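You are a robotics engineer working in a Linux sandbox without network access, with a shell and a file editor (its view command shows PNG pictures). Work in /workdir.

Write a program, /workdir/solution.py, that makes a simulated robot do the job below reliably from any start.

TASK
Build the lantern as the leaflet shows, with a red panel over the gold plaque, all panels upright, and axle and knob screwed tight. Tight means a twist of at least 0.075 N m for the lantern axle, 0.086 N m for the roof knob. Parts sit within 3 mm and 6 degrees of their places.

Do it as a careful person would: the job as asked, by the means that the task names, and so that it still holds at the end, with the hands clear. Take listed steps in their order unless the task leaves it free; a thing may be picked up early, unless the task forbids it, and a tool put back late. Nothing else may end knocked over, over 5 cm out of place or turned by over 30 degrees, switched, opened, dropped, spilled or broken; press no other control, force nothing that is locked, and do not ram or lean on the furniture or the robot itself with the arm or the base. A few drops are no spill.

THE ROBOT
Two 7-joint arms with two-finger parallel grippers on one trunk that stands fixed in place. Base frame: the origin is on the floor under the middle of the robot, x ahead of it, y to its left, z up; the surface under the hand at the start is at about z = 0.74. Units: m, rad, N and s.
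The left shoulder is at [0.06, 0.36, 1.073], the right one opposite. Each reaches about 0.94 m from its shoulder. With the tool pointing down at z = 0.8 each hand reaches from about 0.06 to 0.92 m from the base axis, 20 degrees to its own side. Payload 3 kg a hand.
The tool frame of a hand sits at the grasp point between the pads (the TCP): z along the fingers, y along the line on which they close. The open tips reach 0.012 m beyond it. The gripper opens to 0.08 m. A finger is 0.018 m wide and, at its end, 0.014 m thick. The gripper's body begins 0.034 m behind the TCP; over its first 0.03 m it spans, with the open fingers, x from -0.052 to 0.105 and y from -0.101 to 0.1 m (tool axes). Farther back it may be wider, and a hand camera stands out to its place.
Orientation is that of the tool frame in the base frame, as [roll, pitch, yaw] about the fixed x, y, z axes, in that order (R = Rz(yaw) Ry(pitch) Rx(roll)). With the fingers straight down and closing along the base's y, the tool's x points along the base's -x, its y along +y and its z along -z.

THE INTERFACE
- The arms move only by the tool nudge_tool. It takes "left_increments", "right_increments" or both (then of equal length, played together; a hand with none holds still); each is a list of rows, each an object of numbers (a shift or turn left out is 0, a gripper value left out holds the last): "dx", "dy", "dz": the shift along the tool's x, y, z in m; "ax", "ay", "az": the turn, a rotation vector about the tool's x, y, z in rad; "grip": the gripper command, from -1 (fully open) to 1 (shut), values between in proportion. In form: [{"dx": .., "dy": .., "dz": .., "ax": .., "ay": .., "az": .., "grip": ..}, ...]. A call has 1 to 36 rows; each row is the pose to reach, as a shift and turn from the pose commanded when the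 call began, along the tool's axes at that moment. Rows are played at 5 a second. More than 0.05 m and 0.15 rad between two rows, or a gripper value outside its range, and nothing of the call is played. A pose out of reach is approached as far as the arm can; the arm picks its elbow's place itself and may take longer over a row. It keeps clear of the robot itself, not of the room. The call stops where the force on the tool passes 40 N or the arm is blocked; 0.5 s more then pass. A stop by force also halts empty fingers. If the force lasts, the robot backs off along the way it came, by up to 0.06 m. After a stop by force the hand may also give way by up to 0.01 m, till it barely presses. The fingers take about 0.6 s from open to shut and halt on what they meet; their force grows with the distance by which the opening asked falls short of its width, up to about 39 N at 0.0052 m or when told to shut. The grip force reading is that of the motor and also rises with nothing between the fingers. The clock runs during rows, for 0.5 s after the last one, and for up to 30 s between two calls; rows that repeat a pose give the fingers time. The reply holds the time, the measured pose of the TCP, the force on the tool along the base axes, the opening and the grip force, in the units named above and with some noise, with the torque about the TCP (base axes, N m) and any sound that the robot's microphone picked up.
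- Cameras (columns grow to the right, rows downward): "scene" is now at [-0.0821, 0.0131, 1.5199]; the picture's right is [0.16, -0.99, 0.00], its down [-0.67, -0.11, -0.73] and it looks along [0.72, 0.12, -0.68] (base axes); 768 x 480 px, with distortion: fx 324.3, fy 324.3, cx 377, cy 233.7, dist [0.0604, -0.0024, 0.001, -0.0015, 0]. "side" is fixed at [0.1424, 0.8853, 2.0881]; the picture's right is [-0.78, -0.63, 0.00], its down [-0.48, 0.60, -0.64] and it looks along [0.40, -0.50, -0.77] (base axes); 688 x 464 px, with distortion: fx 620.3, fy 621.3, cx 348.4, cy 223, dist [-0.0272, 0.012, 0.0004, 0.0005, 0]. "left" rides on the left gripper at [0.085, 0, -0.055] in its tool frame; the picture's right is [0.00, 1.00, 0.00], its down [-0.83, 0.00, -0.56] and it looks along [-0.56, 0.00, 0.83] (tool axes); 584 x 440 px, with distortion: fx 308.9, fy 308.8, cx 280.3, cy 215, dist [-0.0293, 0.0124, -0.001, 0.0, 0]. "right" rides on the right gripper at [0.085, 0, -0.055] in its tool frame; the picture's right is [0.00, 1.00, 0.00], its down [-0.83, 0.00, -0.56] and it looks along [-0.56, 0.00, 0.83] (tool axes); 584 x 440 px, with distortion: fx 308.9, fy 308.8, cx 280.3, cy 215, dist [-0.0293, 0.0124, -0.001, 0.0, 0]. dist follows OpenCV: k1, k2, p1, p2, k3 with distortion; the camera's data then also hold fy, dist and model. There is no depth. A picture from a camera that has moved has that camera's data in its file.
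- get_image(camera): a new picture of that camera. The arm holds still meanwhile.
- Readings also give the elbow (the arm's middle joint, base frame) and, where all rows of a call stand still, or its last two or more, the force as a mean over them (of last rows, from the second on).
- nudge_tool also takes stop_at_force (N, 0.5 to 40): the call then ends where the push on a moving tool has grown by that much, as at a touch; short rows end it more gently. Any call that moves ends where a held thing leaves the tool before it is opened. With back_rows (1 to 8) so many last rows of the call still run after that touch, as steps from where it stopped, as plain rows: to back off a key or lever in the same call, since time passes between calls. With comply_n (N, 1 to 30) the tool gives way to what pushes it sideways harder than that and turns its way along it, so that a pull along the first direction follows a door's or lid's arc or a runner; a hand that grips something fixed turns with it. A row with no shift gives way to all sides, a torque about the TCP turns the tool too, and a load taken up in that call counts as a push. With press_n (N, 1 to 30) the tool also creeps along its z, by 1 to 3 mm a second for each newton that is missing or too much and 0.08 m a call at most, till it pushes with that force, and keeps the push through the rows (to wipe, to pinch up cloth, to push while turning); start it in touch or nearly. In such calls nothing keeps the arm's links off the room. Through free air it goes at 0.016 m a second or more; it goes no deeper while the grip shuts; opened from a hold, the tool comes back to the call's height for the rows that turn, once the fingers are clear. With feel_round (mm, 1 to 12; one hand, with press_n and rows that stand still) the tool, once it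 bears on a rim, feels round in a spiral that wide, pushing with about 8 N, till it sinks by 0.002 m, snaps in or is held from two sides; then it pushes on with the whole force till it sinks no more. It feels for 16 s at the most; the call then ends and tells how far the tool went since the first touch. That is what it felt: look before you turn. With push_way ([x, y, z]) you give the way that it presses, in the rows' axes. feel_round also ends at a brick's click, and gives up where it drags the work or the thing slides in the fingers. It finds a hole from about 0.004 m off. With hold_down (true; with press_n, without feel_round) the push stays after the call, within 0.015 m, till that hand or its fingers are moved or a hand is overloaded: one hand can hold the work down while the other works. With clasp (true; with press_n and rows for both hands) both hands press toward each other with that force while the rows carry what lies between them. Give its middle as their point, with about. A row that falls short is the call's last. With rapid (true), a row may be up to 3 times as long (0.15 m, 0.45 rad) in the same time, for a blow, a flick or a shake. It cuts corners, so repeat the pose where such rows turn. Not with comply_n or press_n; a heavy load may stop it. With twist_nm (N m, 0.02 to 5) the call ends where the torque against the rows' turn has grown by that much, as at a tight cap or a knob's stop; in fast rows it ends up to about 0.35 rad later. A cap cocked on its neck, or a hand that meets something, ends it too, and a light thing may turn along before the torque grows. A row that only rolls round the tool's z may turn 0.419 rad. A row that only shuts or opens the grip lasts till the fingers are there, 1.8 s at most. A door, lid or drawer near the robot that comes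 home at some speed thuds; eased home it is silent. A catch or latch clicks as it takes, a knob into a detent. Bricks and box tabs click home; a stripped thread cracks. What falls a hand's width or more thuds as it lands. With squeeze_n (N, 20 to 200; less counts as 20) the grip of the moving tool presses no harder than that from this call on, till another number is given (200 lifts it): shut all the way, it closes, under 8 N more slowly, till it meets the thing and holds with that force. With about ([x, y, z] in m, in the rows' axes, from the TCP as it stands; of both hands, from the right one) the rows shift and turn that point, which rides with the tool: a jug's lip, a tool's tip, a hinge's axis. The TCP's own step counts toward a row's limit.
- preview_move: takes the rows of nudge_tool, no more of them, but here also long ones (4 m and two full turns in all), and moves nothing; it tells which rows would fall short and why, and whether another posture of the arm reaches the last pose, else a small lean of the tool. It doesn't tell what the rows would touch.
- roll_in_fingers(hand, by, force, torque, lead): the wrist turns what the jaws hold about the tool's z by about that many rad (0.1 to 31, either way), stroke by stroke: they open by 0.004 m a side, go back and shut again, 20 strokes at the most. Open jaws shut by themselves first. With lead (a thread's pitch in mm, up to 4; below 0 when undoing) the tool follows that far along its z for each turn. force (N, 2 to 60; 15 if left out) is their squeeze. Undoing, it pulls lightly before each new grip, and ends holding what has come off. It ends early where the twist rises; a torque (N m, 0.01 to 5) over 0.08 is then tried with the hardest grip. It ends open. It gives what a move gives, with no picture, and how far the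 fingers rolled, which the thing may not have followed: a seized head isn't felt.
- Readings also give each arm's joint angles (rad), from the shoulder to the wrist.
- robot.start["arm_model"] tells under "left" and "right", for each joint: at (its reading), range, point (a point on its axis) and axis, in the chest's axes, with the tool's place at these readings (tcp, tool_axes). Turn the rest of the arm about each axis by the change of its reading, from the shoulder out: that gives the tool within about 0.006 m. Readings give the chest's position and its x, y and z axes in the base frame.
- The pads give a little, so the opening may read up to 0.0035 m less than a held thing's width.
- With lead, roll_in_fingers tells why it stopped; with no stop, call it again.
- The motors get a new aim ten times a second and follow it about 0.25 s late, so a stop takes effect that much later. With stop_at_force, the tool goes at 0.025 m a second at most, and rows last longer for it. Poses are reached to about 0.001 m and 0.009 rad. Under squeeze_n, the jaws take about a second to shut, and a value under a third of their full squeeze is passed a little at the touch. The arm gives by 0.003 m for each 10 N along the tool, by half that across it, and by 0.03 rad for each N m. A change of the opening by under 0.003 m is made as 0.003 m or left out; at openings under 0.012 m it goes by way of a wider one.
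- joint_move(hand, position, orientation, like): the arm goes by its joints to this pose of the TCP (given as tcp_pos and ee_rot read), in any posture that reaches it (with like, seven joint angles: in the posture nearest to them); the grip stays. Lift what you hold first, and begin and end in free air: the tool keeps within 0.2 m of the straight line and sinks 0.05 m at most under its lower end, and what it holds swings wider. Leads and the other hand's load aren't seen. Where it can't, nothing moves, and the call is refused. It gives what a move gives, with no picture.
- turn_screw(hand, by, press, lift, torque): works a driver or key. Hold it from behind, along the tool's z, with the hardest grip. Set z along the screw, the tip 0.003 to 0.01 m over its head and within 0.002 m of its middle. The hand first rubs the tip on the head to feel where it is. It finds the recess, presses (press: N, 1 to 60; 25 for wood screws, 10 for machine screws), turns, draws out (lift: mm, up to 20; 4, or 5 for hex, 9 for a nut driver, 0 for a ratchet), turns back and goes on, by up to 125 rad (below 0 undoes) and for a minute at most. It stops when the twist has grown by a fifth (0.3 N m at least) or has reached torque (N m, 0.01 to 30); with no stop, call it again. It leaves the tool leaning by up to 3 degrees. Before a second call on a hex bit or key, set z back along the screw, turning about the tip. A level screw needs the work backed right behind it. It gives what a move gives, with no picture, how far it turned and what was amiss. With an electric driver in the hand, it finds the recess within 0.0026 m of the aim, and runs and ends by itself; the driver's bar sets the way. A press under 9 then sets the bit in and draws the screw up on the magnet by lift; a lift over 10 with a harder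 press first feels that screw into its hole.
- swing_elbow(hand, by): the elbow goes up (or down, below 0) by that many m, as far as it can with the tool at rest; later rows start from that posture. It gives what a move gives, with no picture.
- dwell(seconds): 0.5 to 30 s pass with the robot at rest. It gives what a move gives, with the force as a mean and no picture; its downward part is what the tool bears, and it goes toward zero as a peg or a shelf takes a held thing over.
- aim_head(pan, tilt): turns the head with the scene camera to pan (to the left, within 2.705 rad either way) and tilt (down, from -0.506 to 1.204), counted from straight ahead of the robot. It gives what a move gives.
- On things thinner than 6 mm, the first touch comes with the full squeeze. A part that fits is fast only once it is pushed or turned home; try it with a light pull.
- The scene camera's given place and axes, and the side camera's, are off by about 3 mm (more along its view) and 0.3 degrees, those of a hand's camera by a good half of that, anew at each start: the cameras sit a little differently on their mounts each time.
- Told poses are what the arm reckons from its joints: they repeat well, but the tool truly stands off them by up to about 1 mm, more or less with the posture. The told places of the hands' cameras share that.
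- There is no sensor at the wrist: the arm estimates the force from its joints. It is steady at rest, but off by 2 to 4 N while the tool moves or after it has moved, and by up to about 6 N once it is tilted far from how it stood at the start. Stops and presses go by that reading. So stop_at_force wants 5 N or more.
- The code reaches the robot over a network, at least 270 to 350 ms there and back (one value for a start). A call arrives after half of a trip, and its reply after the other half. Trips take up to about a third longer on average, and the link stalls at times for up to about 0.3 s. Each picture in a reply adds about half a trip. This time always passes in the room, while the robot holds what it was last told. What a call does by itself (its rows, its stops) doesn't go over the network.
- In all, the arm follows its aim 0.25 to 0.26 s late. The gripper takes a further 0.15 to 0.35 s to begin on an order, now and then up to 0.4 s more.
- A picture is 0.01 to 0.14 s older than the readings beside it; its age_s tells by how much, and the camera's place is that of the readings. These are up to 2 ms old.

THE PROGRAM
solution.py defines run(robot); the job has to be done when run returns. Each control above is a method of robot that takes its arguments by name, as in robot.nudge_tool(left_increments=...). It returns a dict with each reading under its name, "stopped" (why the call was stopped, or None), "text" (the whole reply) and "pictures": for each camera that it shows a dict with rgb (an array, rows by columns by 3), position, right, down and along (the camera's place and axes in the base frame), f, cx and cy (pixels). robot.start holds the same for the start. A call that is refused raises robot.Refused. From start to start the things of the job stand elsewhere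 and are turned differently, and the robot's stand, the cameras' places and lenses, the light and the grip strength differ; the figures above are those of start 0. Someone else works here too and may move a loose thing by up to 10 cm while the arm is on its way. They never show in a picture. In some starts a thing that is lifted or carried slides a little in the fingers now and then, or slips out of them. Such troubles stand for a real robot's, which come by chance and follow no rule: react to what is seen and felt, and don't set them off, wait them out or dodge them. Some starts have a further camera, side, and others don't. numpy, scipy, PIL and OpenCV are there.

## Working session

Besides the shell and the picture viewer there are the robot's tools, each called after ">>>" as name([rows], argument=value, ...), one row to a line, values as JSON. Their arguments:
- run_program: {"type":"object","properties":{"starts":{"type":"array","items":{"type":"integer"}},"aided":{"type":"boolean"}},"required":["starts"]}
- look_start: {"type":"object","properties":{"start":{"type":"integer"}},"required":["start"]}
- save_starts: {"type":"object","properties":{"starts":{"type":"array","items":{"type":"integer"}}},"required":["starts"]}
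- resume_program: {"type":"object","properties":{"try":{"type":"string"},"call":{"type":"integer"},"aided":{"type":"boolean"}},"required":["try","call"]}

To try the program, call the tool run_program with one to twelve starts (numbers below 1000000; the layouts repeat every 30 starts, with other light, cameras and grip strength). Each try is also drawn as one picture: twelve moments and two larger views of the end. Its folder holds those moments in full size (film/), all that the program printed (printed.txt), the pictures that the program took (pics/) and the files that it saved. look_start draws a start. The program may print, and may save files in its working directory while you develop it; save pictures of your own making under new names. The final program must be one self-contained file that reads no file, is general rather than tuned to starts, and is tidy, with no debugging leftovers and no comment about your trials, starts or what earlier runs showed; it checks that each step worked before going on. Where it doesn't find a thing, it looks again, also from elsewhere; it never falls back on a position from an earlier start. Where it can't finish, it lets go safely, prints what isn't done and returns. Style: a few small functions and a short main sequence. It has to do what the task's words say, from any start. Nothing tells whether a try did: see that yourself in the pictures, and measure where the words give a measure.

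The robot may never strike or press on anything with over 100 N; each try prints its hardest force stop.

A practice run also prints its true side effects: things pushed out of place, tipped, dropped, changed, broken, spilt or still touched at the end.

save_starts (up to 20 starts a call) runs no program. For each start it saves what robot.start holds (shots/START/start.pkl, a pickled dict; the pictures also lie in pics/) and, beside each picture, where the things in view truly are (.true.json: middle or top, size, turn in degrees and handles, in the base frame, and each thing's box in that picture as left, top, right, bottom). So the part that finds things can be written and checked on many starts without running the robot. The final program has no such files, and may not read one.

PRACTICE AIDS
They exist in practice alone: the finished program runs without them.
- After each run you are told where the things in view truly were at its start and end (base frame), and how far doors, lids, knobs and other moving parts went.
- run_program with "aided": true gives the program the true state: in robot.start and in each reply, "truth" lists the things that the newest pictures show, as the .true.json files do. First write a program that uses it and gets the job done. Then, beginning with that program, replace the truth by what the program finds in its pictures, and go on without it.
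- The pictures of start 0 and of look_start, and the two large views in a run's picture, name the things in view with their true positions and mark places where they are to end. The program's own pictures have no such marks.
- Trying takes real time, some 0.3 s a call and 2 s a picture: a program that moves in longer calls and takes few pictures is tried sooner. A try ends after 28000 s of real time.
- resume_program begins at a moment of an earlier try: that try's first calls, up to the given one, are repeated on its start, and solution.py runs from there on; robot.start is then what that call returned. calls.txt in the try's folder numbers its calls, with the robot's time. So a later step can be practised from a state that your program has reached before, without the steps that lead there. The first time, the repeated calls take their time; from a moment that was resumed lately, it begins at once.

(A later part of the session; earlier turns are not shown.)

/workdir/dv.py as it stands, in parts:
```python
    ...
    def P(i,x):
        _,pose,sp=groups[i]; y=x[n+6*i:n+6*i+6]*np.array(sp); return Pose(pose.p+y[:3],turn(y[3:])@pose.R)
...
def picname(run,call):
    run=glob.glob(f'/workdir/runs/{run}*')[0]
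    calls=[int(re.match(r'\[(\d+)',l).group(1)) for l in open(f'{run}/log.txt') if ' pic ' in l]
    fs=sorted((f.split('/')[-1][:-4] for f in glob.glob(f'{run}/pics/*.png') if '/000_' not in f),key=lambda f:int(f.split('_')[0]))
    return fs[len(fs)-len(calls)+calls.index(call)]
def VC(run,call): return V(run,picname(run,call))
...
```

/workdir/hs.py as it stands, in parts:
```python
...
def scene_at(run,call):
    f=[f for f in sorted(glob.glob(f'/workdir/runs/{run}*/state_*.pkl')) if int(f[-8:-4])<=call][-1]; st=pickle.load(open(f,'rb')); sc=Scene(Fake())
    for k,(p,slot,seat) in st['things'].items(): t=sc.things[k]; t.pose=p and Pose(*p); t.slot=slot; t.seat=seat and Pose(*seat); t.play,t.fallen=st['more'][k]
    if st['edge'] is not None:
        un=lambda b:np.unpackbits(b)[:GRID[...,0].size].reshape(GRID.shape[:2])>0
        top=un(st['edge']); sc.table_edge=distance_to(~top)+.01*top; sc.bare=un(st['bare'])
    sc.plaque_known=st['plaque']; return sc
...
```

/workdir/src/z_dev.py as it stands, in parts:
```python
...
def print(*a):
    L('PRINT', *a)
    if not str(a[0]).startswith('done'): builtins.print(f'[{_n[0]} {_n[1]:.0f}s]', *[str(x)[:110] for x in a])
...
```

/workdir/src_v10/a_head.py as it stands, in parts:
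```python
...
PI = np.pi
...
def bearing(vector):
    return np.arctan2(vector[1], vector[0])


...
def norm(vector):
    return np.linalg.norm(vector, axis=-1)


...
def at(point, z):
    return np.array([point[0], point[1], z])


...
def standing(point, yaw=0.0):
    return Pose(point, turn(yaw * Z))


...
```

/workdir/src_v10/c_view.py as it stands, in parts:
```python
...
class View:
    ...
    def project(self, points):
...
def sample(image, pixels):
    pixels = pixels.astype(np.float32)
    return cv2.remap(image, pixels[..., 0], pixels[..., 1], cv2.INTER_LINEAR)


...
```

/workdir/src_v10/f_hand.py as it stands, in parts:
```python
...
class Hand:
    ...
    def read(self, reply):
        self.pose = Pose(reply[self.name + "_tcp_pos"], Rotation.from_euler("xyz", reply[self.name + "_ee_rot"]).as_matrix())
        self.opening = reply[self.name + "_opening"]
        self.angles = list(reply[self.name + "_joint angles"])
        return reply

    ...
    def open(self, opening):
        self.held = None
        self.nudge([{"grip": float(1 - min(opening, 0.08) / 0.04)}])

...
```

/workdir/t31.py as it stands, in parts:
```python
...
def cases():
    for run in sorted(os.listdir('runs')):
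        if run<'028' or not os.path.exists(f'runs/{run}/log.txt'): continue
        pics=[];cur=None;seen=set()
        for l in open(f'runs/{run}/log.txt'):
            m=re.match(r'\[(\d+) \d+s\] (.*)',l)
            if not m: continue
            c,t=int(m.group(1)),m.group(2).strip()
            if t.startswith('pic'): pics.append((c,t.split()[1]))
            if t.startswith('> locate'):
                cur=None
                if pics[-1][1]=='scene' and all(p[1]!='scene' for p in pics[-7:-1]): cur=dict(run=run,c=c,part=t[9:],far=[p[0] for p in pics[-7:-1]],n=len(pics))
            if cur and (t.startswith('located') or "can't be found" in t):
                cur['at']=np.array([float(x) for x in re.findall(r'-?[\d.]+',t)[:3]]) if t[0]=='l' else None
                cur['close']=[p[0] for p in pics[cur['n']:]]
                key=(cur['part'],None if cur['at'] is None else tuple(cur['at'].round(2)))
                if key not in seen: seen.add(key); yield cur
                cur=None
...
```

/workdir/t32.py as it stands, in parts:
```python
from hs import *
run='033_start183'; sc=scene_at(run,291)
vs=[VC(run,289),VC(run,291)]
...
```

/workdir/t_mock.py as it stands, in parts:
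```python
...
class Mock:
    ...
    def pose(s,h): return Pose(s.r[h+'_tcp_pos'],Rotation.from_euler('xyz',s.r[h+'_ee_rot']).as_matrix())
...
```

View /workdir/tmp/a.png

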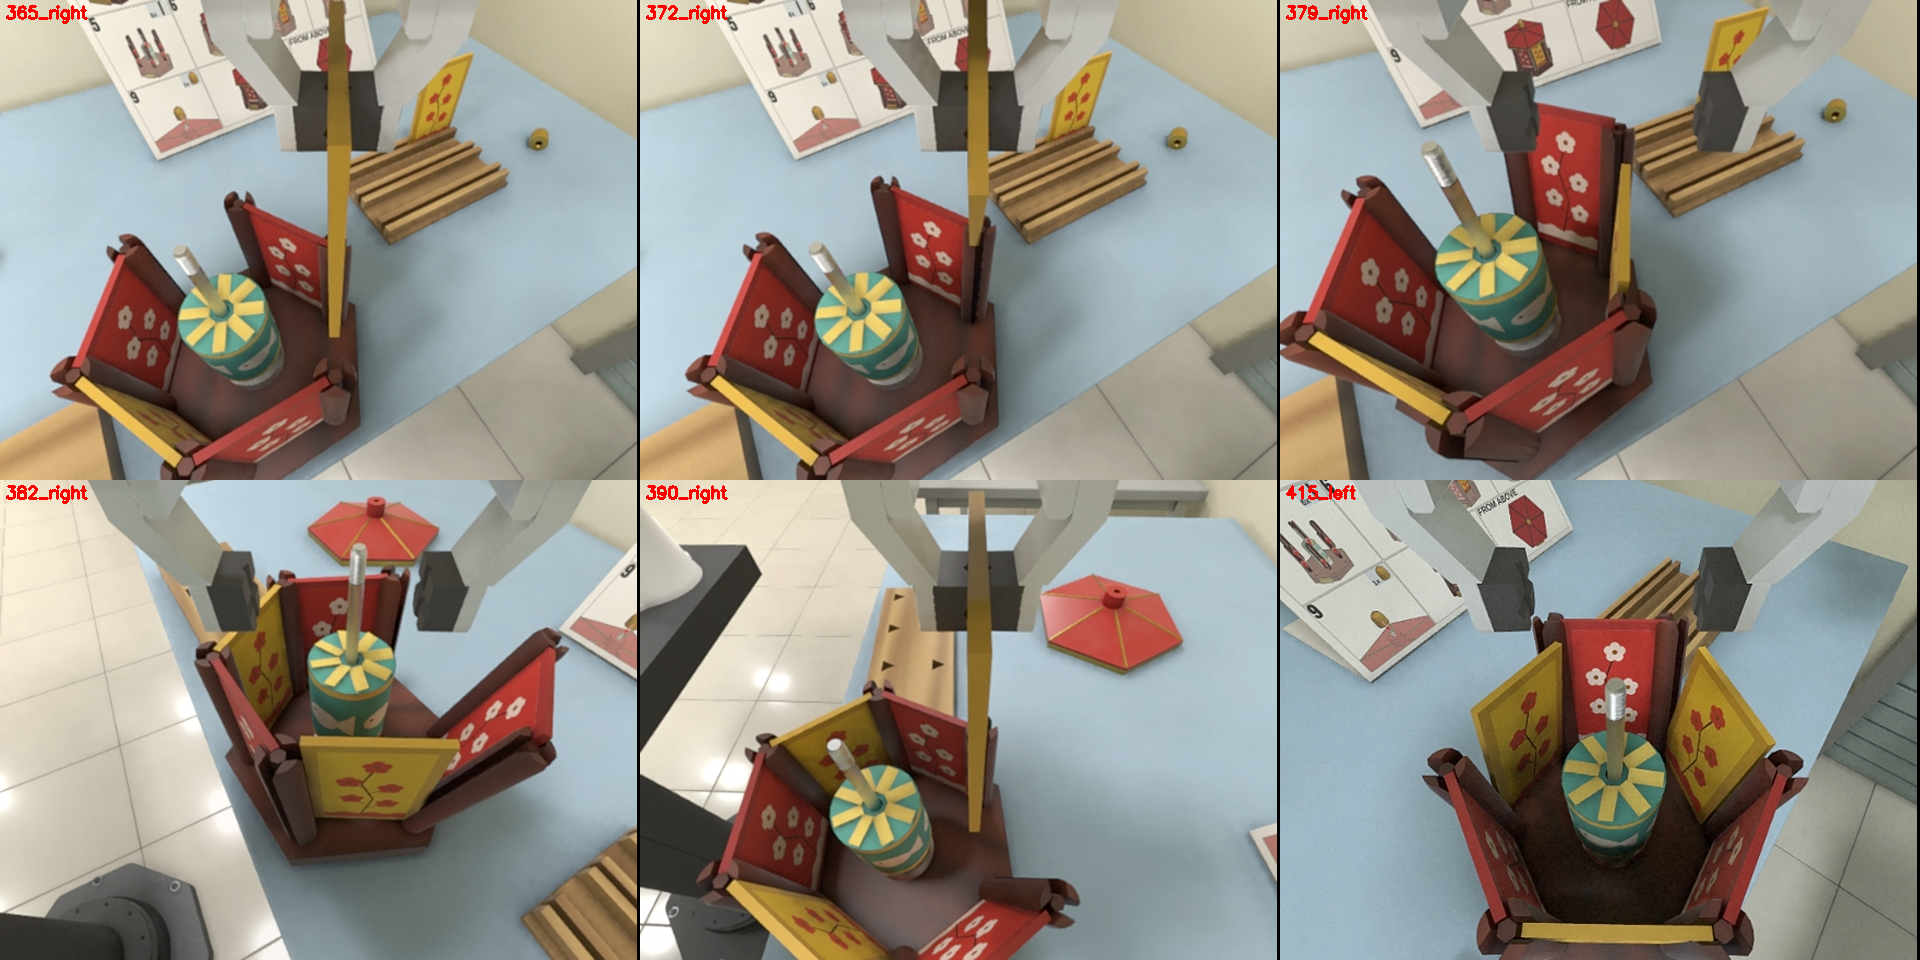

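```bash
cd /workdir; cat > t33.py <<'E'
from hs import *
# width of the panel's top strip in several colour spaces, for several cameras
import re
for run in ('033_start183','033_start189','033_start194','029_start106','029_start109','029_start120','032_start162'):
    L=open(f'runs/{run}/log.txt').read().split('\n'); n=0
    for i,l in enumerate(L):
        if 'height_over_seat panel_top' in l and 'height_over_seat panel_top' not in L[i-1]:
            c=int(l[1:l.index(' ')]); p=np.array([float(x) for x in re.findall(r'-?[\d.]+',l.split('shape')[1])[:3]])
            pics=[int(k[1:k.index(' ')]) for k in L[:i] if ' pic ' in k][-2:]
            sc=scene_at(run,c); out=sc.base.pose.p
            yaw=bearing(p-out)+PI/2; P=standing(at(p,.763),yaw); v=VC(run,pics[0])
            xs=np.linspace(-.015,.025,30); ys=np.arange(-.007,.007,.0001)
            px=v.project(P@np.stack(np.meshgrid(xs,ys,[.123],indexing='ij'),-1)[:,:,0]); im=sample(v.rgb.astype(np.float32),px).mean(0)
            scale=norm(px[15,-1]-px[15,0])/14
            res=[]
            for f in (lambda a:np.log(a+12),lambda a:a,lambda a:(a/255)**2.2):
                g=np.gradient(cv2.GaussianBlur(f(im).astype(np.float32)[:,None],(1,0),sigmaX=.01,sigmaY=3.5)[:,0].sum(1)); a,b=g[:75].argmax(),65+g[65:].argmin(); res.append((b-a)/10)
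            g=np.gradient(im.sum(1)); a=g[:75].argmax(); fw=(g[max(a-15,0):a+15]>g[a]/2).sum()/10*scale
            print(run,c,picname(run,pics[0]),'px/mm %.1f'%scale,'widths',res,'fwhm px %.1f'%fw); n+=1
E
python t33.py
```

```text
033_start183 205 240_right px/mm 1.9 widths [np.float64(5.8), np.float64(5.5), np.float64(5.0)] fwhm px 2.3
033_start183 220 256_right px/mm 1.9 widths [np.float64(6.0), np.float64(5.7), np.float64(5.2)] fwhm px 2.2
033_start183 237 274_right px/mm 1.8 widths [np.float64(5.8), np.float64(5.5), np.float64(5.1)] fwhm px 2.0
033_start183 291 331_right px/mm 1.9 widths [np.float64(6.9), np.float64(13.5), np.float64(6.0)] fwhm px 0.0
033_start189 263 301_right px/mm 1.8 widths [np.float64(5.6), np.float64(5.5), np.float64(5.1)] fwhm px 1.9
033_start189 280 319_right px/mm 1.8 widths [np.float64(5.9), np.float64(5.6), np.float64(5.2)] fwhm px 2.0
033_start189 295 334_right px/mm 1.8 widths [np.float64(5.8), np.float64(5.6), np.float64(5.2)] fwhm px 2.0
033_start189 313 353_right px/mm 1.8 widths [np.float64(5.7), np.float64(5.4), np.float64(5.0)] fwhm px 1.8
033_start189 338 379_right px/mm 1.8 widths [np.float64(9.6), np.float64(8.0), np.float64(7.7)] fwhm px 1.6
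033_start189 368 410_right px/mm 1.8 widths [np.float64(6.5), np.float64(6.5), np.float64(6.5)] fwhm px 0.0
033_start194 267 306_right px/mm 1.9 widths [np.float64(5.5), np.float64(5.4), np.float64(5.1)] fwhm px 1.7
033_start194 285 325_right px/mm 1.8 widths [np.float64(5.6), np.float64(5.5), np.float64(5.2)] fwhm px 1.1
033_start194 303 343_right px/mm 1.8 widths [np.float64(5.4), np.float64(5.2), np.float64(4.9)] fwhm px 2.0
033_start194 319 360_right px/mm 1.9 widths [np.float64(5.7), np.float64(5.4), np.float64(5.1)] fwhm px 1.5
033_start194 336 378_right px/mm 1.8 widths [np.float64(5.4), np.float64(5.2), np.float64(4.9)] fwhm px 1.4
033_start194 354 397_right px/mm 1.9 widths [np.float64(5.6), np.float64(5.4), np.float64(5.1)] fwhm px 1.3
029_start106 206 239_right px/mm 1.8 widths [np.float64(5.3), np.float64(5.2), np.float64(4.8)] fwhm px 1.5
029_start106 223 257_right px/mm 1.8 widths [np.float64(5.7), np.float64(5.6), np.float64(5.2)] fwhm px 1.3
029_start106 241 276_right px/mm 1.9 widths [np.float64(5.5), np.float64(5.4), np.float64(5.1)] fwhm px 1.7
029_start106 258 294_right px/mm 1.8 widths [np.float64(5.6), np.float64(5.4), np.float64(5.1)] fwhm px 1.4
029_start106 276 313_right px/mm 1.9 widths [np.float64(5.6), np.float64(5.3), np.float64(5.1)] fwhm px 1.1
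029_start106 293 331_right px/mm 1.9 widths [np.float64(5.5), np.float64(5.2), np.float64(5.0)] fwhm px 1.1
029_start109 234 267_right px/mm 1.9 widths [np.float64(5.4), np.float64(5.2), np.float64(4.9)] fwhm px 1.5
029_start109 249 283_right px/mm 1.8 widths [np.float64(5.7), np.float64(5.5), np.float64(5.2)] fwhm px 1.4
029_start109 266 301_right px/mm 1.8 widths [np.float64(5.5), np.float64(5.2), np.float64(4.9)] fwhm px 2.0
029_start109 283 319_right px/mm 1.8 widths [np.float64(5.6), np.float64(5.4), np.float64(5.0)] fwhm px 1.3
029_start109 301 337_right px/mm 1.8 widths [np.float64(5.6), np.float64(5.4), np.float64(5.0)] fwhm px 1.4
029_start109 318 355_right px/mm 1.9 widths [np.float64(5.5), np.float64(5.3), np.float64(5.0)] fwhm px 1.5
029_start120 208 240_right px/mm 1.9 widths [np.float64(5.7), np.float64(5.5), np.float64(5.0)] fwhm px 2.0
029_start120 225 258_right px/mm 1.8 widths [np.float64(5.9), np.float64(5.6), np.float64(5.1)] fwhm px 2.1
029_start120 250 285_right px/mm 1.8 widths [np.float64(4.4), np.float64(4.0), np.float64(6.0)] fwhm px 3.0
029_start120 270 306_right px/mm 1.8 widths [np.float64(8.5), np.float64(8.2), np.float64(6.3)] fwhm px 1.5
032_start162 589 643_right px/mm 1.8 widths [np.float64(5.7), np.float64(5.5), np.float64(5.2)] fwhm px 1.2
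032_start162 606 660_right px/mm 1.8 widths [np.float64(5.6), np.float64(5.5), np.float64(5.2)] fwhm px 1.7
032_start162 623 678_right px/mm 1.8 widths [np.float64(5.6), np.float64(5.5), np.float64(5.1)] fwhm px 1.5
032_start162 642 697_right px/mm 1.8 widths [np.float64(5.8), np.float64(5.3), np.float64(5.0)] fwhm px 1.8
032_start162 661 716_right px/mm 1.8 widths [np.float64(5.7), np.float64(5.5), np.float64(5.1)] fwhm px 1.8
032_start162 677 733_right px/mm 1.8 widths [np.float64(5.6), np.float64(5.3), np.float64(5.0)] fwhm px 1.4
```

```bash
cd /workdir && ls && wc -l src/*.py && cat src/a_head.py src/c_view.py
```

```text
build.py
dv.py
e.py
e9.py
ed.py
exp1.py
exp2.py
explib.py
geo.py
hs.py
l
lg.py
m.py
pics
runs
shots
solution.py
src
src_v10
src_v5
src_v6
src_v7
src_v8
src_v9
start0
t1.py
t10.py
t11.py
t12.py
t13.py
t14.py
t15.py
t16.py
t17.py
t18.py
t19.py
t2.py
t20.py
t21.py
t22.py
t23.py
t24.py
t25.py
t26.py
t27.py
t28.py
t29.py
t3.py
t30.py
t31.py
t32.py
t33.py
t4.py
t5.py
t6.py
t7.py
t8.py
t9.py
t_mock.py
t_plan.py
t_search.py
tmp
vw.py
  116 src/a_head.py
   96 src/c_view.py
  153 src/d_models.py
  146 src/e_search.py
  182 src/f_hand.py
  195 src/g_scene.py
  251 src/h_look.py
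  279 src/i_handle.py
  139 src/j_steps.py
   84 src/k_main.py
  105 src/z_dev.py
 1746 total
"""Builds the stall lantern: axle, lamp, drum, posts, red and yellow panels, roof, knob."""
import copy
from contextlib import suppress
from functools import partial

import cv2
import numpy as np
from scipy.spatial.transform import Rotation

X, Y, Z = np.eye(3)
PI = np.pi


class Trouble(Exception):
    """A step can't be finished."""


class OutOfReach(Trouble):
    """No hand gets at a thing."""


def turn(vector):
    return Rotation.from_rotvec(vector).as_matrix()


def rotvec(matrix):
    return Rotation.from_matrix(matrix).as_rotvec()


def squared(axes):
    """These axes, free of rounding errors."""
    return turn(rotvec(axes))


def heading(angle):
    angle = np.asarray(angle, float)
    return np.stack([np.cos(angle), np.sin(angle), 0 * angle], -1)


def bearing(vector):
    return np.arctan2(vector[1], vector[0])


def wrap(angle, period=2 * PI):
    return (angle + period / 2) % period - period / 2


def norm(vector):
    return np.linalg.norm(vector, axis=-1)


def unit(vector):
    return vector / np.maximum(norm(vector), 1e-9)[..., None]


def at(point, z):
    return np.array([point[0], point[1], z])


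class Pose:
    """A place p and axes R."""

    def __init__(self, p, R=np.eye(3)):
        self.p, self.R = np.array(p, float), R

    def __matmul__(self, other):
        if isinstance(other, Pose):
            return Pose(self @ other.p, self.R @ other.R)
        return np.asarray(other) @ self.R.T + self.p

    def inverse(self):
        return Pose(-self.p @ self.R, self.R.T)

    def shifted(self, vector):
        return Pose(self.p + vector, self.R)

    @property
    def yaw(self):
        return bearing(self.R[:, 0])


class Grip(Pose):
    """The tool's pose in a part's frame, the width that the fingers meet there, and the grip's drawback."""

    def __init__(self, p, R, width, cost=0):
        super().__init__(p, R)
        self.width, self.cost, self.opening = width, cost, min(width + 0.018, 0.08)


def standing(point, yaw=0.0):
    return Pose(point, turn(yaw * Z))


def down(yaw, lean=0.0):
    """Axes of a tool that points down; at yaw 0 its camera is on the robot's side, and lean raises the camera."""
    return turn(yaw * Z) @ turn((PI + lean) * Y)


def tilt(axes):
    """The shortest turn that takes a tool from pointing down to these axes' z."""
    return unit(np.cross(axes[:, 2], Z)) * np.arccos(np.clip(-axes[2, 2], -1, 1))


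def between(first, last, part):
    return Pose(first.p + part * (last.p - first.p), first.R @ turn(part * rotvec(first.R.T @ last.R)))


TABLE = 0.74
SIXTHS = np.arange(6) * PI / 3
ROUND = np.arange(24) * PI / 12
SOCKET = 0.0853  # from the middle of the base
LEAD = 0.0015  # of both threads
FREE_AIR = 1.2
AXLE_TOP = 0.2095  # over the table, as are all heights on the lantern


# ---------------------------------------------------------------- pictures

class View:
    """A picture with its camera; colours are logarithms, so shade is an offset."""

    def __init__(self, picture, shift=(0, 0, 0)):
        axes = np.array([picture[k] for k in ("right", "down", "along")]).T
        self.camera = Pose(picture["position"], squared(axes)) @ Pose(shift)
        self.focal = np.array([picture["f"], picture.get("fy", picture["f"])])
        self.centre = np.array([picture["cx"], picture["cy"]])
        self.dist = picture.get("dist", np.zeros(5))
        self.colour = np.log(cv2.GaussianBlur(picture["rgb"].astype(np.float32), (0, 0), 0.7) + 12)
        self.free = np.ones(self.colour.shape[:2], np.float32)

    def project(self, points):
        local = self.camera.inverse() @ points
        xy = np.clip(local[..., :2] / np.maximum(local[..., 2:], 1e-3), -1.6, 1.6)
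        x, y, r2 = xy[..., 0], xy[..., 1], (xy ** 2).sum(-1)
        k1, k2, p1, p2, k3 = self.dist
        xy = xy * (1 + r2 * (k1 + r2 * (k2 + r2 * k3)))[..., None]
        xy += np.stack([2 * p1 * x * y + p2 * (r2 + 2 * x * x), p1 * (r2 + 2 * y * y) + 2 * p2 * x * y], -1)
        return xy * self.focal + self.centre

    def without(self, *bodies):
        """The same view, less what these convex bodies cover."""
        other = copy.copy(self)
        other.free = self.free.copy()
        for points in bodies:
            cv2.fillConvexPoly(other.free, cv2.convexHull(self.project(points).round().astype(np.int32)), 0)
        return other


def sample(image, pixels):
    pixels = pixels.astype(np.float32)
    return cv2.remap(image, pixels[..., 0], pixels[..., 1], cv2.INTER_LINEAR)


def find_edges(view, points, tangents, contrast, reach):
    """For points on a model's edges: the normal in the picture, the edge's offset along it, its strength.

    contrast weighs the three colours so that they rise toward the right of the tangent; zeros take any edge.
    """
    pixels = view.project(points)
    along = unit(view.project(points + 1e-4 * tangents) - pixels)
    normal = along[:, ::-1] * [-1, 1]
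    steps = np.arange(-reach - 1.5, reach + 1.6, 0.5)
    line = pixels[:, None] + steps[:, None] * normal[:, None]
    profile = sum(sample(view.colour, line + side * along[:, None]) for side in (-1, 0, 1)) / 3
    rise = (profile[:, 4:] - profile[:, :-4]) / 2
    rise = np.where(contrast.any(1)[:, None], np.einsum("nsc,nc->ns", rise, contrast), norm(rise) / 1.7)
    peak = (rise[:, 1:-1] >= rise[:, :-2]) & (rise[:, 1:-1] >= rise[:, 2:])
    merit = peak * np.sqrt(rise[:, 1:-1].clip(0)) * np.exp(-0.5 * (steps[3:-3] / reach) ** 2)
    best, rows = merit.argmax(1) + 1, np.arange(len(points))
    before, top, after = (rise[rows, best + k] for k in (-1, 0, 1))
    between = np.clip(0.25 * (before - after) / np.minimum(before - 2 * top + after, -1e-6), -0.5, 0.5)
    seen = sample(view.free, line[:, [0, len(steps) // 2, -1]]).min(1) > 0.99
    return normal, steps[2:-2][best] + between, np.clip(top / 0.06 - 0.3, 0, 1) * (merit.max(1) > 0) * seen, seen


def fit(views, shape, pose, spread, frame=None, start=0, reaches=(12, 8, 5, 3, 2, 2)):
    """Moves a thing till its shape's edges lie on the pictures' edges; gives its pose and the share that do.

    spread is how far it may shift along and turn about the axes of frame.
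    """
    frame = Pose(frame.p, squared(frame.R)) if frame else Pose(pose.p)
    inner, spread, value = frame.inverse() @ pose, np.array(spread, float), np.zeros(6) + start

    def moved(x):
        return frame @ Pose(x[:3] * spread[:3], turn(x[3:] * spread[3:])) @ inner

    for reach in reaches:
        now, near = moved(value), [moved(value + step) for step in np.eye(6) / 100]
        rows, hits, count = [], 0, 0
        for view in views:
            points, tangents, contrast = map(np.concatenate, zip(*shape(now.inverse() @ view.camera.p)))
            normal, gap, weight, seen = find_edges(view, now @ points, tangents @ now.R.T, contrast, reach)
            slopes = (view.project(np.array([other @ points for other in near])) - view.project(now @ points)) * 100
            rows.append(np.c_[(slopes * normal).sum(2).T, gap, weight])
            hits, count = hits + weight[abs(gap) < 1.2].sum(), count + seen.sum()
        rows = np.vstack(rows)
        slopes, gap, weight, step = rows[:, :6], rows[:, 6], rows[:, 7], np.zeros(6)
        for scale in (0.6, 0.4, 0.25, 0.2):
            trust = weight / (1 + ((gap - slopes @ step) / (scale * reach)) ** 2) ** 2 / 2
            step = np.linalg.solve((slopes.T * trust) @ slopes + np.eye(6), (slopes.T * trust) @ gap - value)
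        value = value + step
    return moved(value), hits / max(count, 0.4 * len(rows))


def best_fit(views, shape, pose, spread, frame=None):
    """The best of fits begun all over the spread."""
    starts = [np.zeros(6)] + [s * step for step, size in zip(np.eye(6), spread) for s in (1, -1) if size]
    tries = [fit(views, shape, pose, spread, frame, start) for start in starts]
    found, _ = max(tries, key=lambda result: result[1])
    return max(tries[0], fit(views, shape, found, spread, frame, reaches=(3, 2, 2)), key=lambda result: result[1])
```

```bash
cd /workdir && cat src/d_models.py src/e_search.py
```

```text
# ---------------------------------------------------------------- shapes: the edges that a camera at eye sees

LIGHTER, BLUER, REDDER, ANY = np.ones(3) / 3, np.array([-0.6, 0, 0.6]), np.array([0.6, -0.6, 0]), np.zeros(3)
GOLDEN = np.array([0, 0.6, -0.6])


def edge(first, last, count, contrast=ANY):
    """Samples of a straight edge: points, tangents and contrast."""
    first, last = np.array(first, float), np.array(last, float)
    points = first + ((np.arange(count) + 1) / (count + 1))[:, None] * (last - first)
    return points, np.tile(unit(last - first), (count, 1)), np.tile(contrast, (count, 1))


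def arc(radius, z, count, contrast=ANY, first=0.0, last=2 * PI):
    """Samples of a level circle; seen from above, contrast rises outward."""
    angle = first + (np.arange(count) + 0.5) / count * (last - first)
    return radius * heading(angle) + z * Z, heading(angle + PI / 2), np.tile(contrast, (count, 1))


def ring(radius, z, sides=16, first=0.0):
    return radius * heading(first + np.arange(sides) * 2 * PI / sides) + z * Z


def outline(corners, count, contrast=ANY):
    return [edge(a, b, count, contrast) for a, b in zip(corners, np.roll(corners, -1, 0))]


def half_seen(eye, radius):
    return np.arccos(min(radius / norm(eye[:2]), 1))


def flanks(eye, radius, low, high, count, contrast=ANY):
    """The two outlines of an upright cylinder."""
    left, right = (radius * heading(bearing(eye) + s * half_seen(eye, radius)) for s in (-1, 1))
    return [edge(left + high * Z, left + low * Z, count, contrast), edge(right + low * Z, right + high * Z, count, contrast)]


def near_rim(eye, radius, z, count, contrast=ANY):
    return arc(radius, z, count, contrast, bearing(eye) - half_seen(eye, radius), bearing(eye) + half_seen(eye, radius))


def far_rim(eye, radius, z, count, contrast=ANY):
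    return arc(radius, z, count, contrast, bearing(eye) + half_seen(eye, radius), bearing(eye) - half_seen(eye, radius) + 2 * PI)


def silhouette(eye, points, spacing, contrast):
    """The outline of the convex body that these points span."""
    ahead = unit(points.mean(0) - eye)
    right = unit(np.cross(ahead, (0.3, 0.5, 0.8)))
    rays = points - eye
    flat = np.c_[rays @ right, rays @ np.cross(ahead, right)] / (rays @ ahead)[:, None]
    corners = points[cv2.convexHull(flat.astype(np.float32), clockwise=True, returnPoints=False)[:, 0]]
    return [edge(a, b, 1 + int(norm(b - a) / spacing), contrast) for a, b in zip(corners, np.roll(corners, -1, 0))]


def box(x, y, low, high):
    return np.array([(a * x, b * y, z) for z in (low, high) for a, b in ((1, 1), (-1, 1), (-1, -1), (1, -1))])


def base_shape(eye):
    sockets = [outline(ring(0.0102, 0.022, 3, a) + SOCKET * heading(a), 3, LIGHTER) for a in SIXTHS]
    sides = outline(ring(0.1097, 0.022, 6), 12, BLUER)
    sides[0] = [samples[[0, 1, 10, 11]] for samples in sides[0]]  # beside the plaque
    return sum(sockets, sides)


def axle_shape(eye):
    shoulder = [arc(0.0068, 0.041, 6, ANY, bearing(eye) + first, bearing(eye) + first + 0.75) for first in (1.6, -2.35)]
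    shoulder.append(arc(0.00375, 0.0433, 14, LIGHTER, bearing(eye) - 1, bearing(eye) + 1))
    chamfer = [edge(at(0.0028 * side, 0.1875), at(0.0036 * side, 0.184), 4) for side in heading(bearing(eye) + np.array([PI, -PI]) / 2)]
    return shoulder + chamfer + flanks(eye, 0.0068, 0.012, 0.04, 4) + flanks(eye, 0.00375, 0.045, 0.185, 16) + [far_rim(eye, 0.0028, 0.1875, 14)]


def lamp_shape(eye):
    return flanks(eye, 0.027, 0, 0.02, 5) + [near_rim(eye, 0.027, 0, 16), far_rim(eye, 0.027, 0.0203, 20),
                                             near_rim(eye, 0.027, 0.0203, 10), arc(0.0075, 0.0203, 12, LIGHTER)]


def drum_shape(eye):
    bands = [near_rim(eye, 0.0287, z, 14, s * GOLDEN) for z, s in ((0, -1), (0.005, 1), (0.0644, -1), (0.07, 1))]
    return bands + flanks(eye, 0.0287, 0.005, 0.064, 10) + [far_rim(eye, 0.0287, 0.07, 14)]


def post_shape(eye):
    parts = flanks(eye, 0.0116, 0.014, 0.13, 24, LIGHTER) + [near_rim(eye, 0.0116, 0.012, 8, LIGHTER)]
    from_above = eye[2] > 0.139 + 0.2 * norm(eye[:2])
    for groove in SIXTHS[::2]:
        ends, inner = (groove + 0.45, groove + 1.644), 0.0054 * heading(groove + PI / 3) + 0.139 * Z
        if from_above:
            parts += [arc(0.0108, 0.139, 5, ANY, *ends)] + [edge(inner, at(0.0108 * heading(a), 0.139), 3) for a in ends]
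        for s in (1, -1):
            lip = 0.0116 * heading(groove + s * 0.244)
            if unit(eye[:2]) @ unit(lip[:2]) > 0.4:
                parts.append(edge(lip + 0.014 * Z, lip + 0.127 * Z, 12, s * LIGHTER))
    if not from_above:
        tenon = np.vstack([ring(0.0066, 0, 3), ring(0.0098, 0.002, 3), ring(0.0098, 0.012, 3)])
        parts += silhouette(eye, tenon, 0.0015, ANY) + flanks(eye, 0.0116, 0.128, 0.138, 8, LIGHTER)
    return parts


def panel_shape(eye, contrast):
    corners = box(0.0375, 0.0025, 0, 0.123)
    ends = [edge(corners[4], corners[7], 4), edge(corners[5], corners[6], 4)]
    return silhouette(eye, corners, 0.004, contrast) + [ends[int(eye[0] < 0)]]


def panel_top_shape(eye):
    return [edge((-0.03, y, 0.123), (0.03, y, 0.123), 20) for y in (-0.0025, 0.0025)]


def roof_shape(eye):
    ribs = [edge(at(0.025 * heading(a), 0.033) + side, at(0.1 * heading(a), 0.0163) + side, 8, -s * REDDER)
            for a in SIXTHS for s in (1, -1) for side in [s * 0.0019 * heading(a + PI / 2)]]
    return ribs + outline(ring(0.1117, 0.0127, 6), 12, -REDDER) + [arc(0.0042, 0.055, 10, LIGHTER), arc(0.015, 0.055, 20)]


KNOB_BODY = np.vstack([ring(r, z, 24) for r, z in ((0.0122, 0), (0.0122, 0.0206), (0.0085, 0.0278), (0.0024, 0.033))])


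def knob_shape(eye):
    return silhouette(eye, KNOB_BODY, 0.004, -GOLDEN)


def block_shape(eye):
    return outline(box(0.056, 0.1335, 0.02, 0.02)[:4], 20, BLUER)


def comb_shape(eye):
    return silhouette(eye, box(0.1, 0.069, 0, 0.008), 0.008, BLUER)


def tip_shape(eye, low):
    """The axle from this height up."""
    return flanks(eye, 0.00375, low, 0.185, 16) + [arc(0.0031, 0.1873, 12)] + [near_rim(eye, 0.00375, 0.17, 14, -LIGHTER)] * (low < 0.17)


def group(*members):
    """One shape made of several, each given with its pose."""
    return lambda eye: [(pose @ points, tangents @ pose.R.T, contrast) for shape, pose in members
                        for points, tangents, contrast in shape(pose.inverse() @ eye)]


def pads_shape(eye):
    """The dark pads of the open fingers, in the tool frame."""
    parts = []
    for s in (1, -1):
        parts += [edge((0.0085, s * 0.0495, 0.0096), (0.0085, s * 0.0495, -0.0058), 16, -s * LIGHTER),
                  edge((0.0085, s * 0.0481, -0.0058), (-0.0081, s * 0.0481, -0.0058), 14, -s * LIGHTER),
                  edge((0.0085, s * 0.042, 0.0096), (0.0085, s * 0.0495, 0.0096), 8, -s * LIGHTER),
                  edge((-0.0081, s * 0.0481, -0.0058), (-0.0081, s * 0.042, -0.0058), 8, -s * LIGHTER)]
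    return parts


# ---------------------------------------------------------------- finding things by their colours

# red less green, blue less green and green, all counted from the table's colour, and how much each varies
COLOURS = dict(table=((0, 0, -0.15), (0.055, 0.055, 0.22)), white=((0.16, -0.13, 0.25), (0.06, 0.06, 0.25)),
               wood=((0.55, -0.21, -1.35), (0.19, 0.11, 0.55)), red=((1.15, -0.2, -1.1), (0.27, 0.12, 0.6)),
               tan=((0.36, -0.47, -0.45), (0.09, 0.09, 0.45)), gold=((0.36, -0.92, -0.4), (0.14, 0.22, 0.55)),
               teal=((-0.4, -0.2, -0.6), (0.16, 0.12, 0.5)))
CELL = 0.004
GRID = np.stack(np.meshgrid(np.arange(0.3, 1.25, CELL), np.arange(-0.85, 0.85, CELL), [0], indexing="ij"), -1)[:, :, 0]


def classify(view):
    """For each of the colours, the pixels that have it."""
    pixels = view.project(GRID[50:175:2, 30:-30:2] + TABLE * Z)
    seen = sample(view.colour, pixels)[sample(view.free, pixels) > 0.99]
    blue = seen @ BLUER
    red, green, blue = cv2.split(view.colour - np.median(seen[blue > np.percentile(blue, 90) - 0.12], 0).astype(np.float32))
    tone = np.dstack([red - green, blue - green, green])
    gaps = np.array([norm((tone - middle) / spread) for middle, spread in COLOURS.values()])
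    return {name: ((gap <= gaps.min(0)) & (gap < 3.5)) * view.free for name, gap in zip(COLOURS, gaps)}


class Map:
    """What colours several views give to the points over the table."""

    def __init__(self, views):
        self.views, self.classes, self.layers = views, [classify(view) for view in views], {}

    def hide(self, bodies):
        self.views, self.layers = [view.without(*bodies) for view in self.views], {}

    def look_up(self, colour, points):
        """For each view, whether the points show the colour, and its say in that."""
        pixels = [view.project(points) for view in self.views]
        say = [sample(view.free, p) / (0.05 + norm(points - view.camera.p) ** 2) for view, p in zip(self.views, pixels)]
        return np.array([sample(classes[colour], p) for classes, p in zip(self.classes, pixels)]), np.array(say)

    def share(self, colour, points):
        shows, say = self.look_up(colour, points)
        return (shows * say).sum(0) / (say.sum(0) + 0.05)

    def layer(self, colour, z):
        if (colour, z) not in self.layers:
            self.layers[colour, z] = np.pad(self.share(colour, GRID + z * Z), 80).astype(np.float32)
        return self.layers[colour, z]

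    def search(self, probes, yaws, allowed=1):
        """The pose on the table at which the probes (colour, points, weight) agree best, and how well."""
        best, (rows, columns) = (-1, None), GRID.shape[:2]
        for yaw in yaws:
            score = np.zeros((rows, columns), np.float32)
            for colour, points, weight in probes:
                cells = ((standing((0, 0, 0), yaw) @ points)[:, :2] / CELL).round().astype(int) + 80
                for (i, j), z in zip(cells, points[:, 2]):
                    score += self.layer(colour, TABLE + z)[i:i + rows, j:j + columns] * np.float32(weight / len(points))
            score = cv2.GaussianBlur(score, (0, 0), 0.8) * allowed
            if score.max() > best[0]:
                best = score.max(), standing(GRID.reshape(-1, 3)[score.argmax()] + TABLE * Z, yaw)
        return best[1], best[0]


def lattice(xs, ys, zs):
    return np.array([(x, y, z) for x in xs for y in ys for z in zs], float)


def rim(x, y, z):
    return np.array([(a * x, b * y, z) for a in np.linspace(-1, 1, 5) for b in np.linspace(-1, 1, 5) if max(abs(a), abs(b)) == 1])


def hexagon(radius, z):
    return np.vstack([ring(radius, z, 6), ring(radius * 0.866, z, 6, PI / 6)])


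POST_SLOTS = lattice((-0.033, 0.033), (-0.0425, 0.0325, 0.1075), [0.008])
AXLE_SLOT = np.array([-0.0225, -0.1075, 0.02])
RED_SLOTS, YELLOW_SLOTS = (lattice([x], (-0.052, 0, 0.052), [0.008]) for x in (-0.055, 0.055))
CIRCLE, SIXTH = np.arange(72) * PI / 36, np.arange(12) * PI / 36
LOOKS = dict(  # probes, the yaws to try, the least agreement
    base=([("wood", np.vstack([hexagon(0.1, 0.02), hexagon(0.06, 0.02)]), 0.6), ("table", hexagon(0.13, 0.02), 0.4)], SIXTH, 0.7),
    roof=([("red", np.vstack([ring(0.088, 0.02, 6, PI / 6), ring(0.098, 0.02, 6, 0.12), ring(0.05, 0.02, 6, PI / 6)]), 0.6),
           ("table", hexagon(0.128, 0.02), 0.4)], SIXTH, 0.6),
    block=([("tan", rim(0.048, 0.125, 0.02), 0.57), ("table", rim(0.068, 0.146, 0.02), 0.43)], CIRCLE, 0.65),
    comb=([("tan", rim(0.094, 0.062, 0.02), 0.4), ("table", rim(0.115, 0.085, 0.02), 0.6)], CIRCLE, 0.5),
    leaflet=([("white", np.vstack([lattice([z / 2], np.linspace(-0.2, 0.2, 9), [z]) for z in (0.02, 0.125)]), 0.4),
              ("table", lattice([-0.02], np.linspace(-0.2, 0.2, 9), [0]), 0.3),
              ("table", lattice((0.02, 0.05), (-0.25, 0.25), [0]), 0.3)], np.arange(-2, 3) * PI / 36, 0.5),
    drum=([("teal", ring(0.022, 0.035, 8), 0.4), ("gold", ring(0.017, 0.07, 12), 0.3), ("teal", ring(0.02, 0.07, 12), 0.3)], [0], 0.35),
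    lamp=([("white", ring(0.019, 0.02, 12), 0.6), ("table", ring(0.042, 0.02, 12), 0.4)], [0], 0.68),
    knob=([("gold", ring(0.005, 0.02, 6), 0.6), ("table", ring(0.028, 0.02, 12), 0.4)], [0], 0.6))


def plain_mark(colour, chart, pose):
    """A panel is plain at its top and has a wavy band at its foot."""
    return chart.share(colour, (pose @ lattice(np.linspace(-0.024, 0.024, 9), [0], [0.111]))[None]).mean()


def vanes_mark(chart, pose):
    """The drum has vanes at its top and is plain at its foot."""
    shows, say = chart.look_up("teal", (pose @ ring(0.017, 0.07))[None])
    facing = [(pose.inverse() @ view.camera.p)[2] > 0.09 for view in chart.views]
    return 2 * ((0.55 - shows) * say)[facing].sum() / (say.sum() + 0.05)


def blotches(view, colour):
    """The pixels of a colour with the print that it encloses; steel, which mirrors the table, shows as thin lines."""
    classes = classify(view)
    if colour == "steel":
        grey = (45 * view.colour.mean(2)).astype(np.uint8)
        thin = cv2.absdiff(grey, cv2.medianBlur(grey, 2 * int(4 / (view.camera.p[2] - TABLE)) + 1)) > 3
        return thin * view.free * (sum(classes[name] for name in ("wood", "tan", "gold")) == 0)
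    shows = classes[colour].astype(np.uint8)
    return cv2.drawContours(shows, cv2.findContours(shows, cv2.RETR_EXTERNAL, cv2.CHAIN_APPROX_SIMPLE)[0], -1, 1, -1)


def covered(clues, pixels):
    """The sum of the clues within the outline of these pixels."""
    corners = cv2.convexHull(pixels.round().astype(np.int32))
    low, high = corners.min((0, 1)).clip(0), corners.max((0, 1)).clip(0) + 1
    patch = clues[low[1]:high[1], low[0]:high[0]]
    return patch[cv2.fillConvexPoly(np.zeros(patch.shape, np.uint8), corners - low, 1) > 0].sum() if patch.size else 0


def hunt(views, clues, part, places):
    """The pose near one of these places at which a part's outline covers the most clues, by random trial."""
    dice, points = np.random.default_rng(0), np.vstack(part.bodies) - part.middle

    def score(p, turns):
        bodies = p[:, None] + points @ turns.transpose(0, 2, 1)
        shows = [[covered(clue, pixels) for pixels in view.project(bodies)] for view, clue in zip(views, clues)]
        float_height = bodies[..., 2].min(1) - TABLE
        return [view.camera.p[2] - TABLE for view in views] @ np.array(shows) - 1e3 * np.maximum(float_height, -100 * float_height)
    turns = turn(dice.uniform(0, 2 * PI, (2000, 1)) * Z) @ turn(PI / 2 * np.array([X, Y, X, 0 * Z] * 500))
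    p = places[dice.integers(len(places), size=2000)] + dice.normal(0, 0.015, (2000, 3))
    p[:, 2] = TABLE - (points @ turns.transpose(0, 2, 1))[..., 2].min(1) + dice.exponential(0.01, 2000)
    scores = score(p, turns)
    for size, count in zip(np.geomspace(1, 0.05, 30), np.geomspace(60, 4, 30).astype(int)):
        parents = np.argsort(-scores)[:count].repeat(400 // count)
        jumps = dice.normal(0, size, (len(parents), 6)) * dice.uniform(0.1, 1, (len(parents), 1))
        jumps[::400 // count] = 0
        p, turns = p[parents] + 0.012 * jumps[:, :3], turn(0.3 * jumps[:, 3:]) @ turns[parents]
        scores = score(p, turns)
        best = scores.reshape(count, -1).argmax(1) + 400 // count * np.arange(count)
        p, turns, scores = p[best], turns[best], scores[best]
    return Pose(p[scores.argmax()], turns[scores.argmax()]) @ Pose(-part.middle)
```

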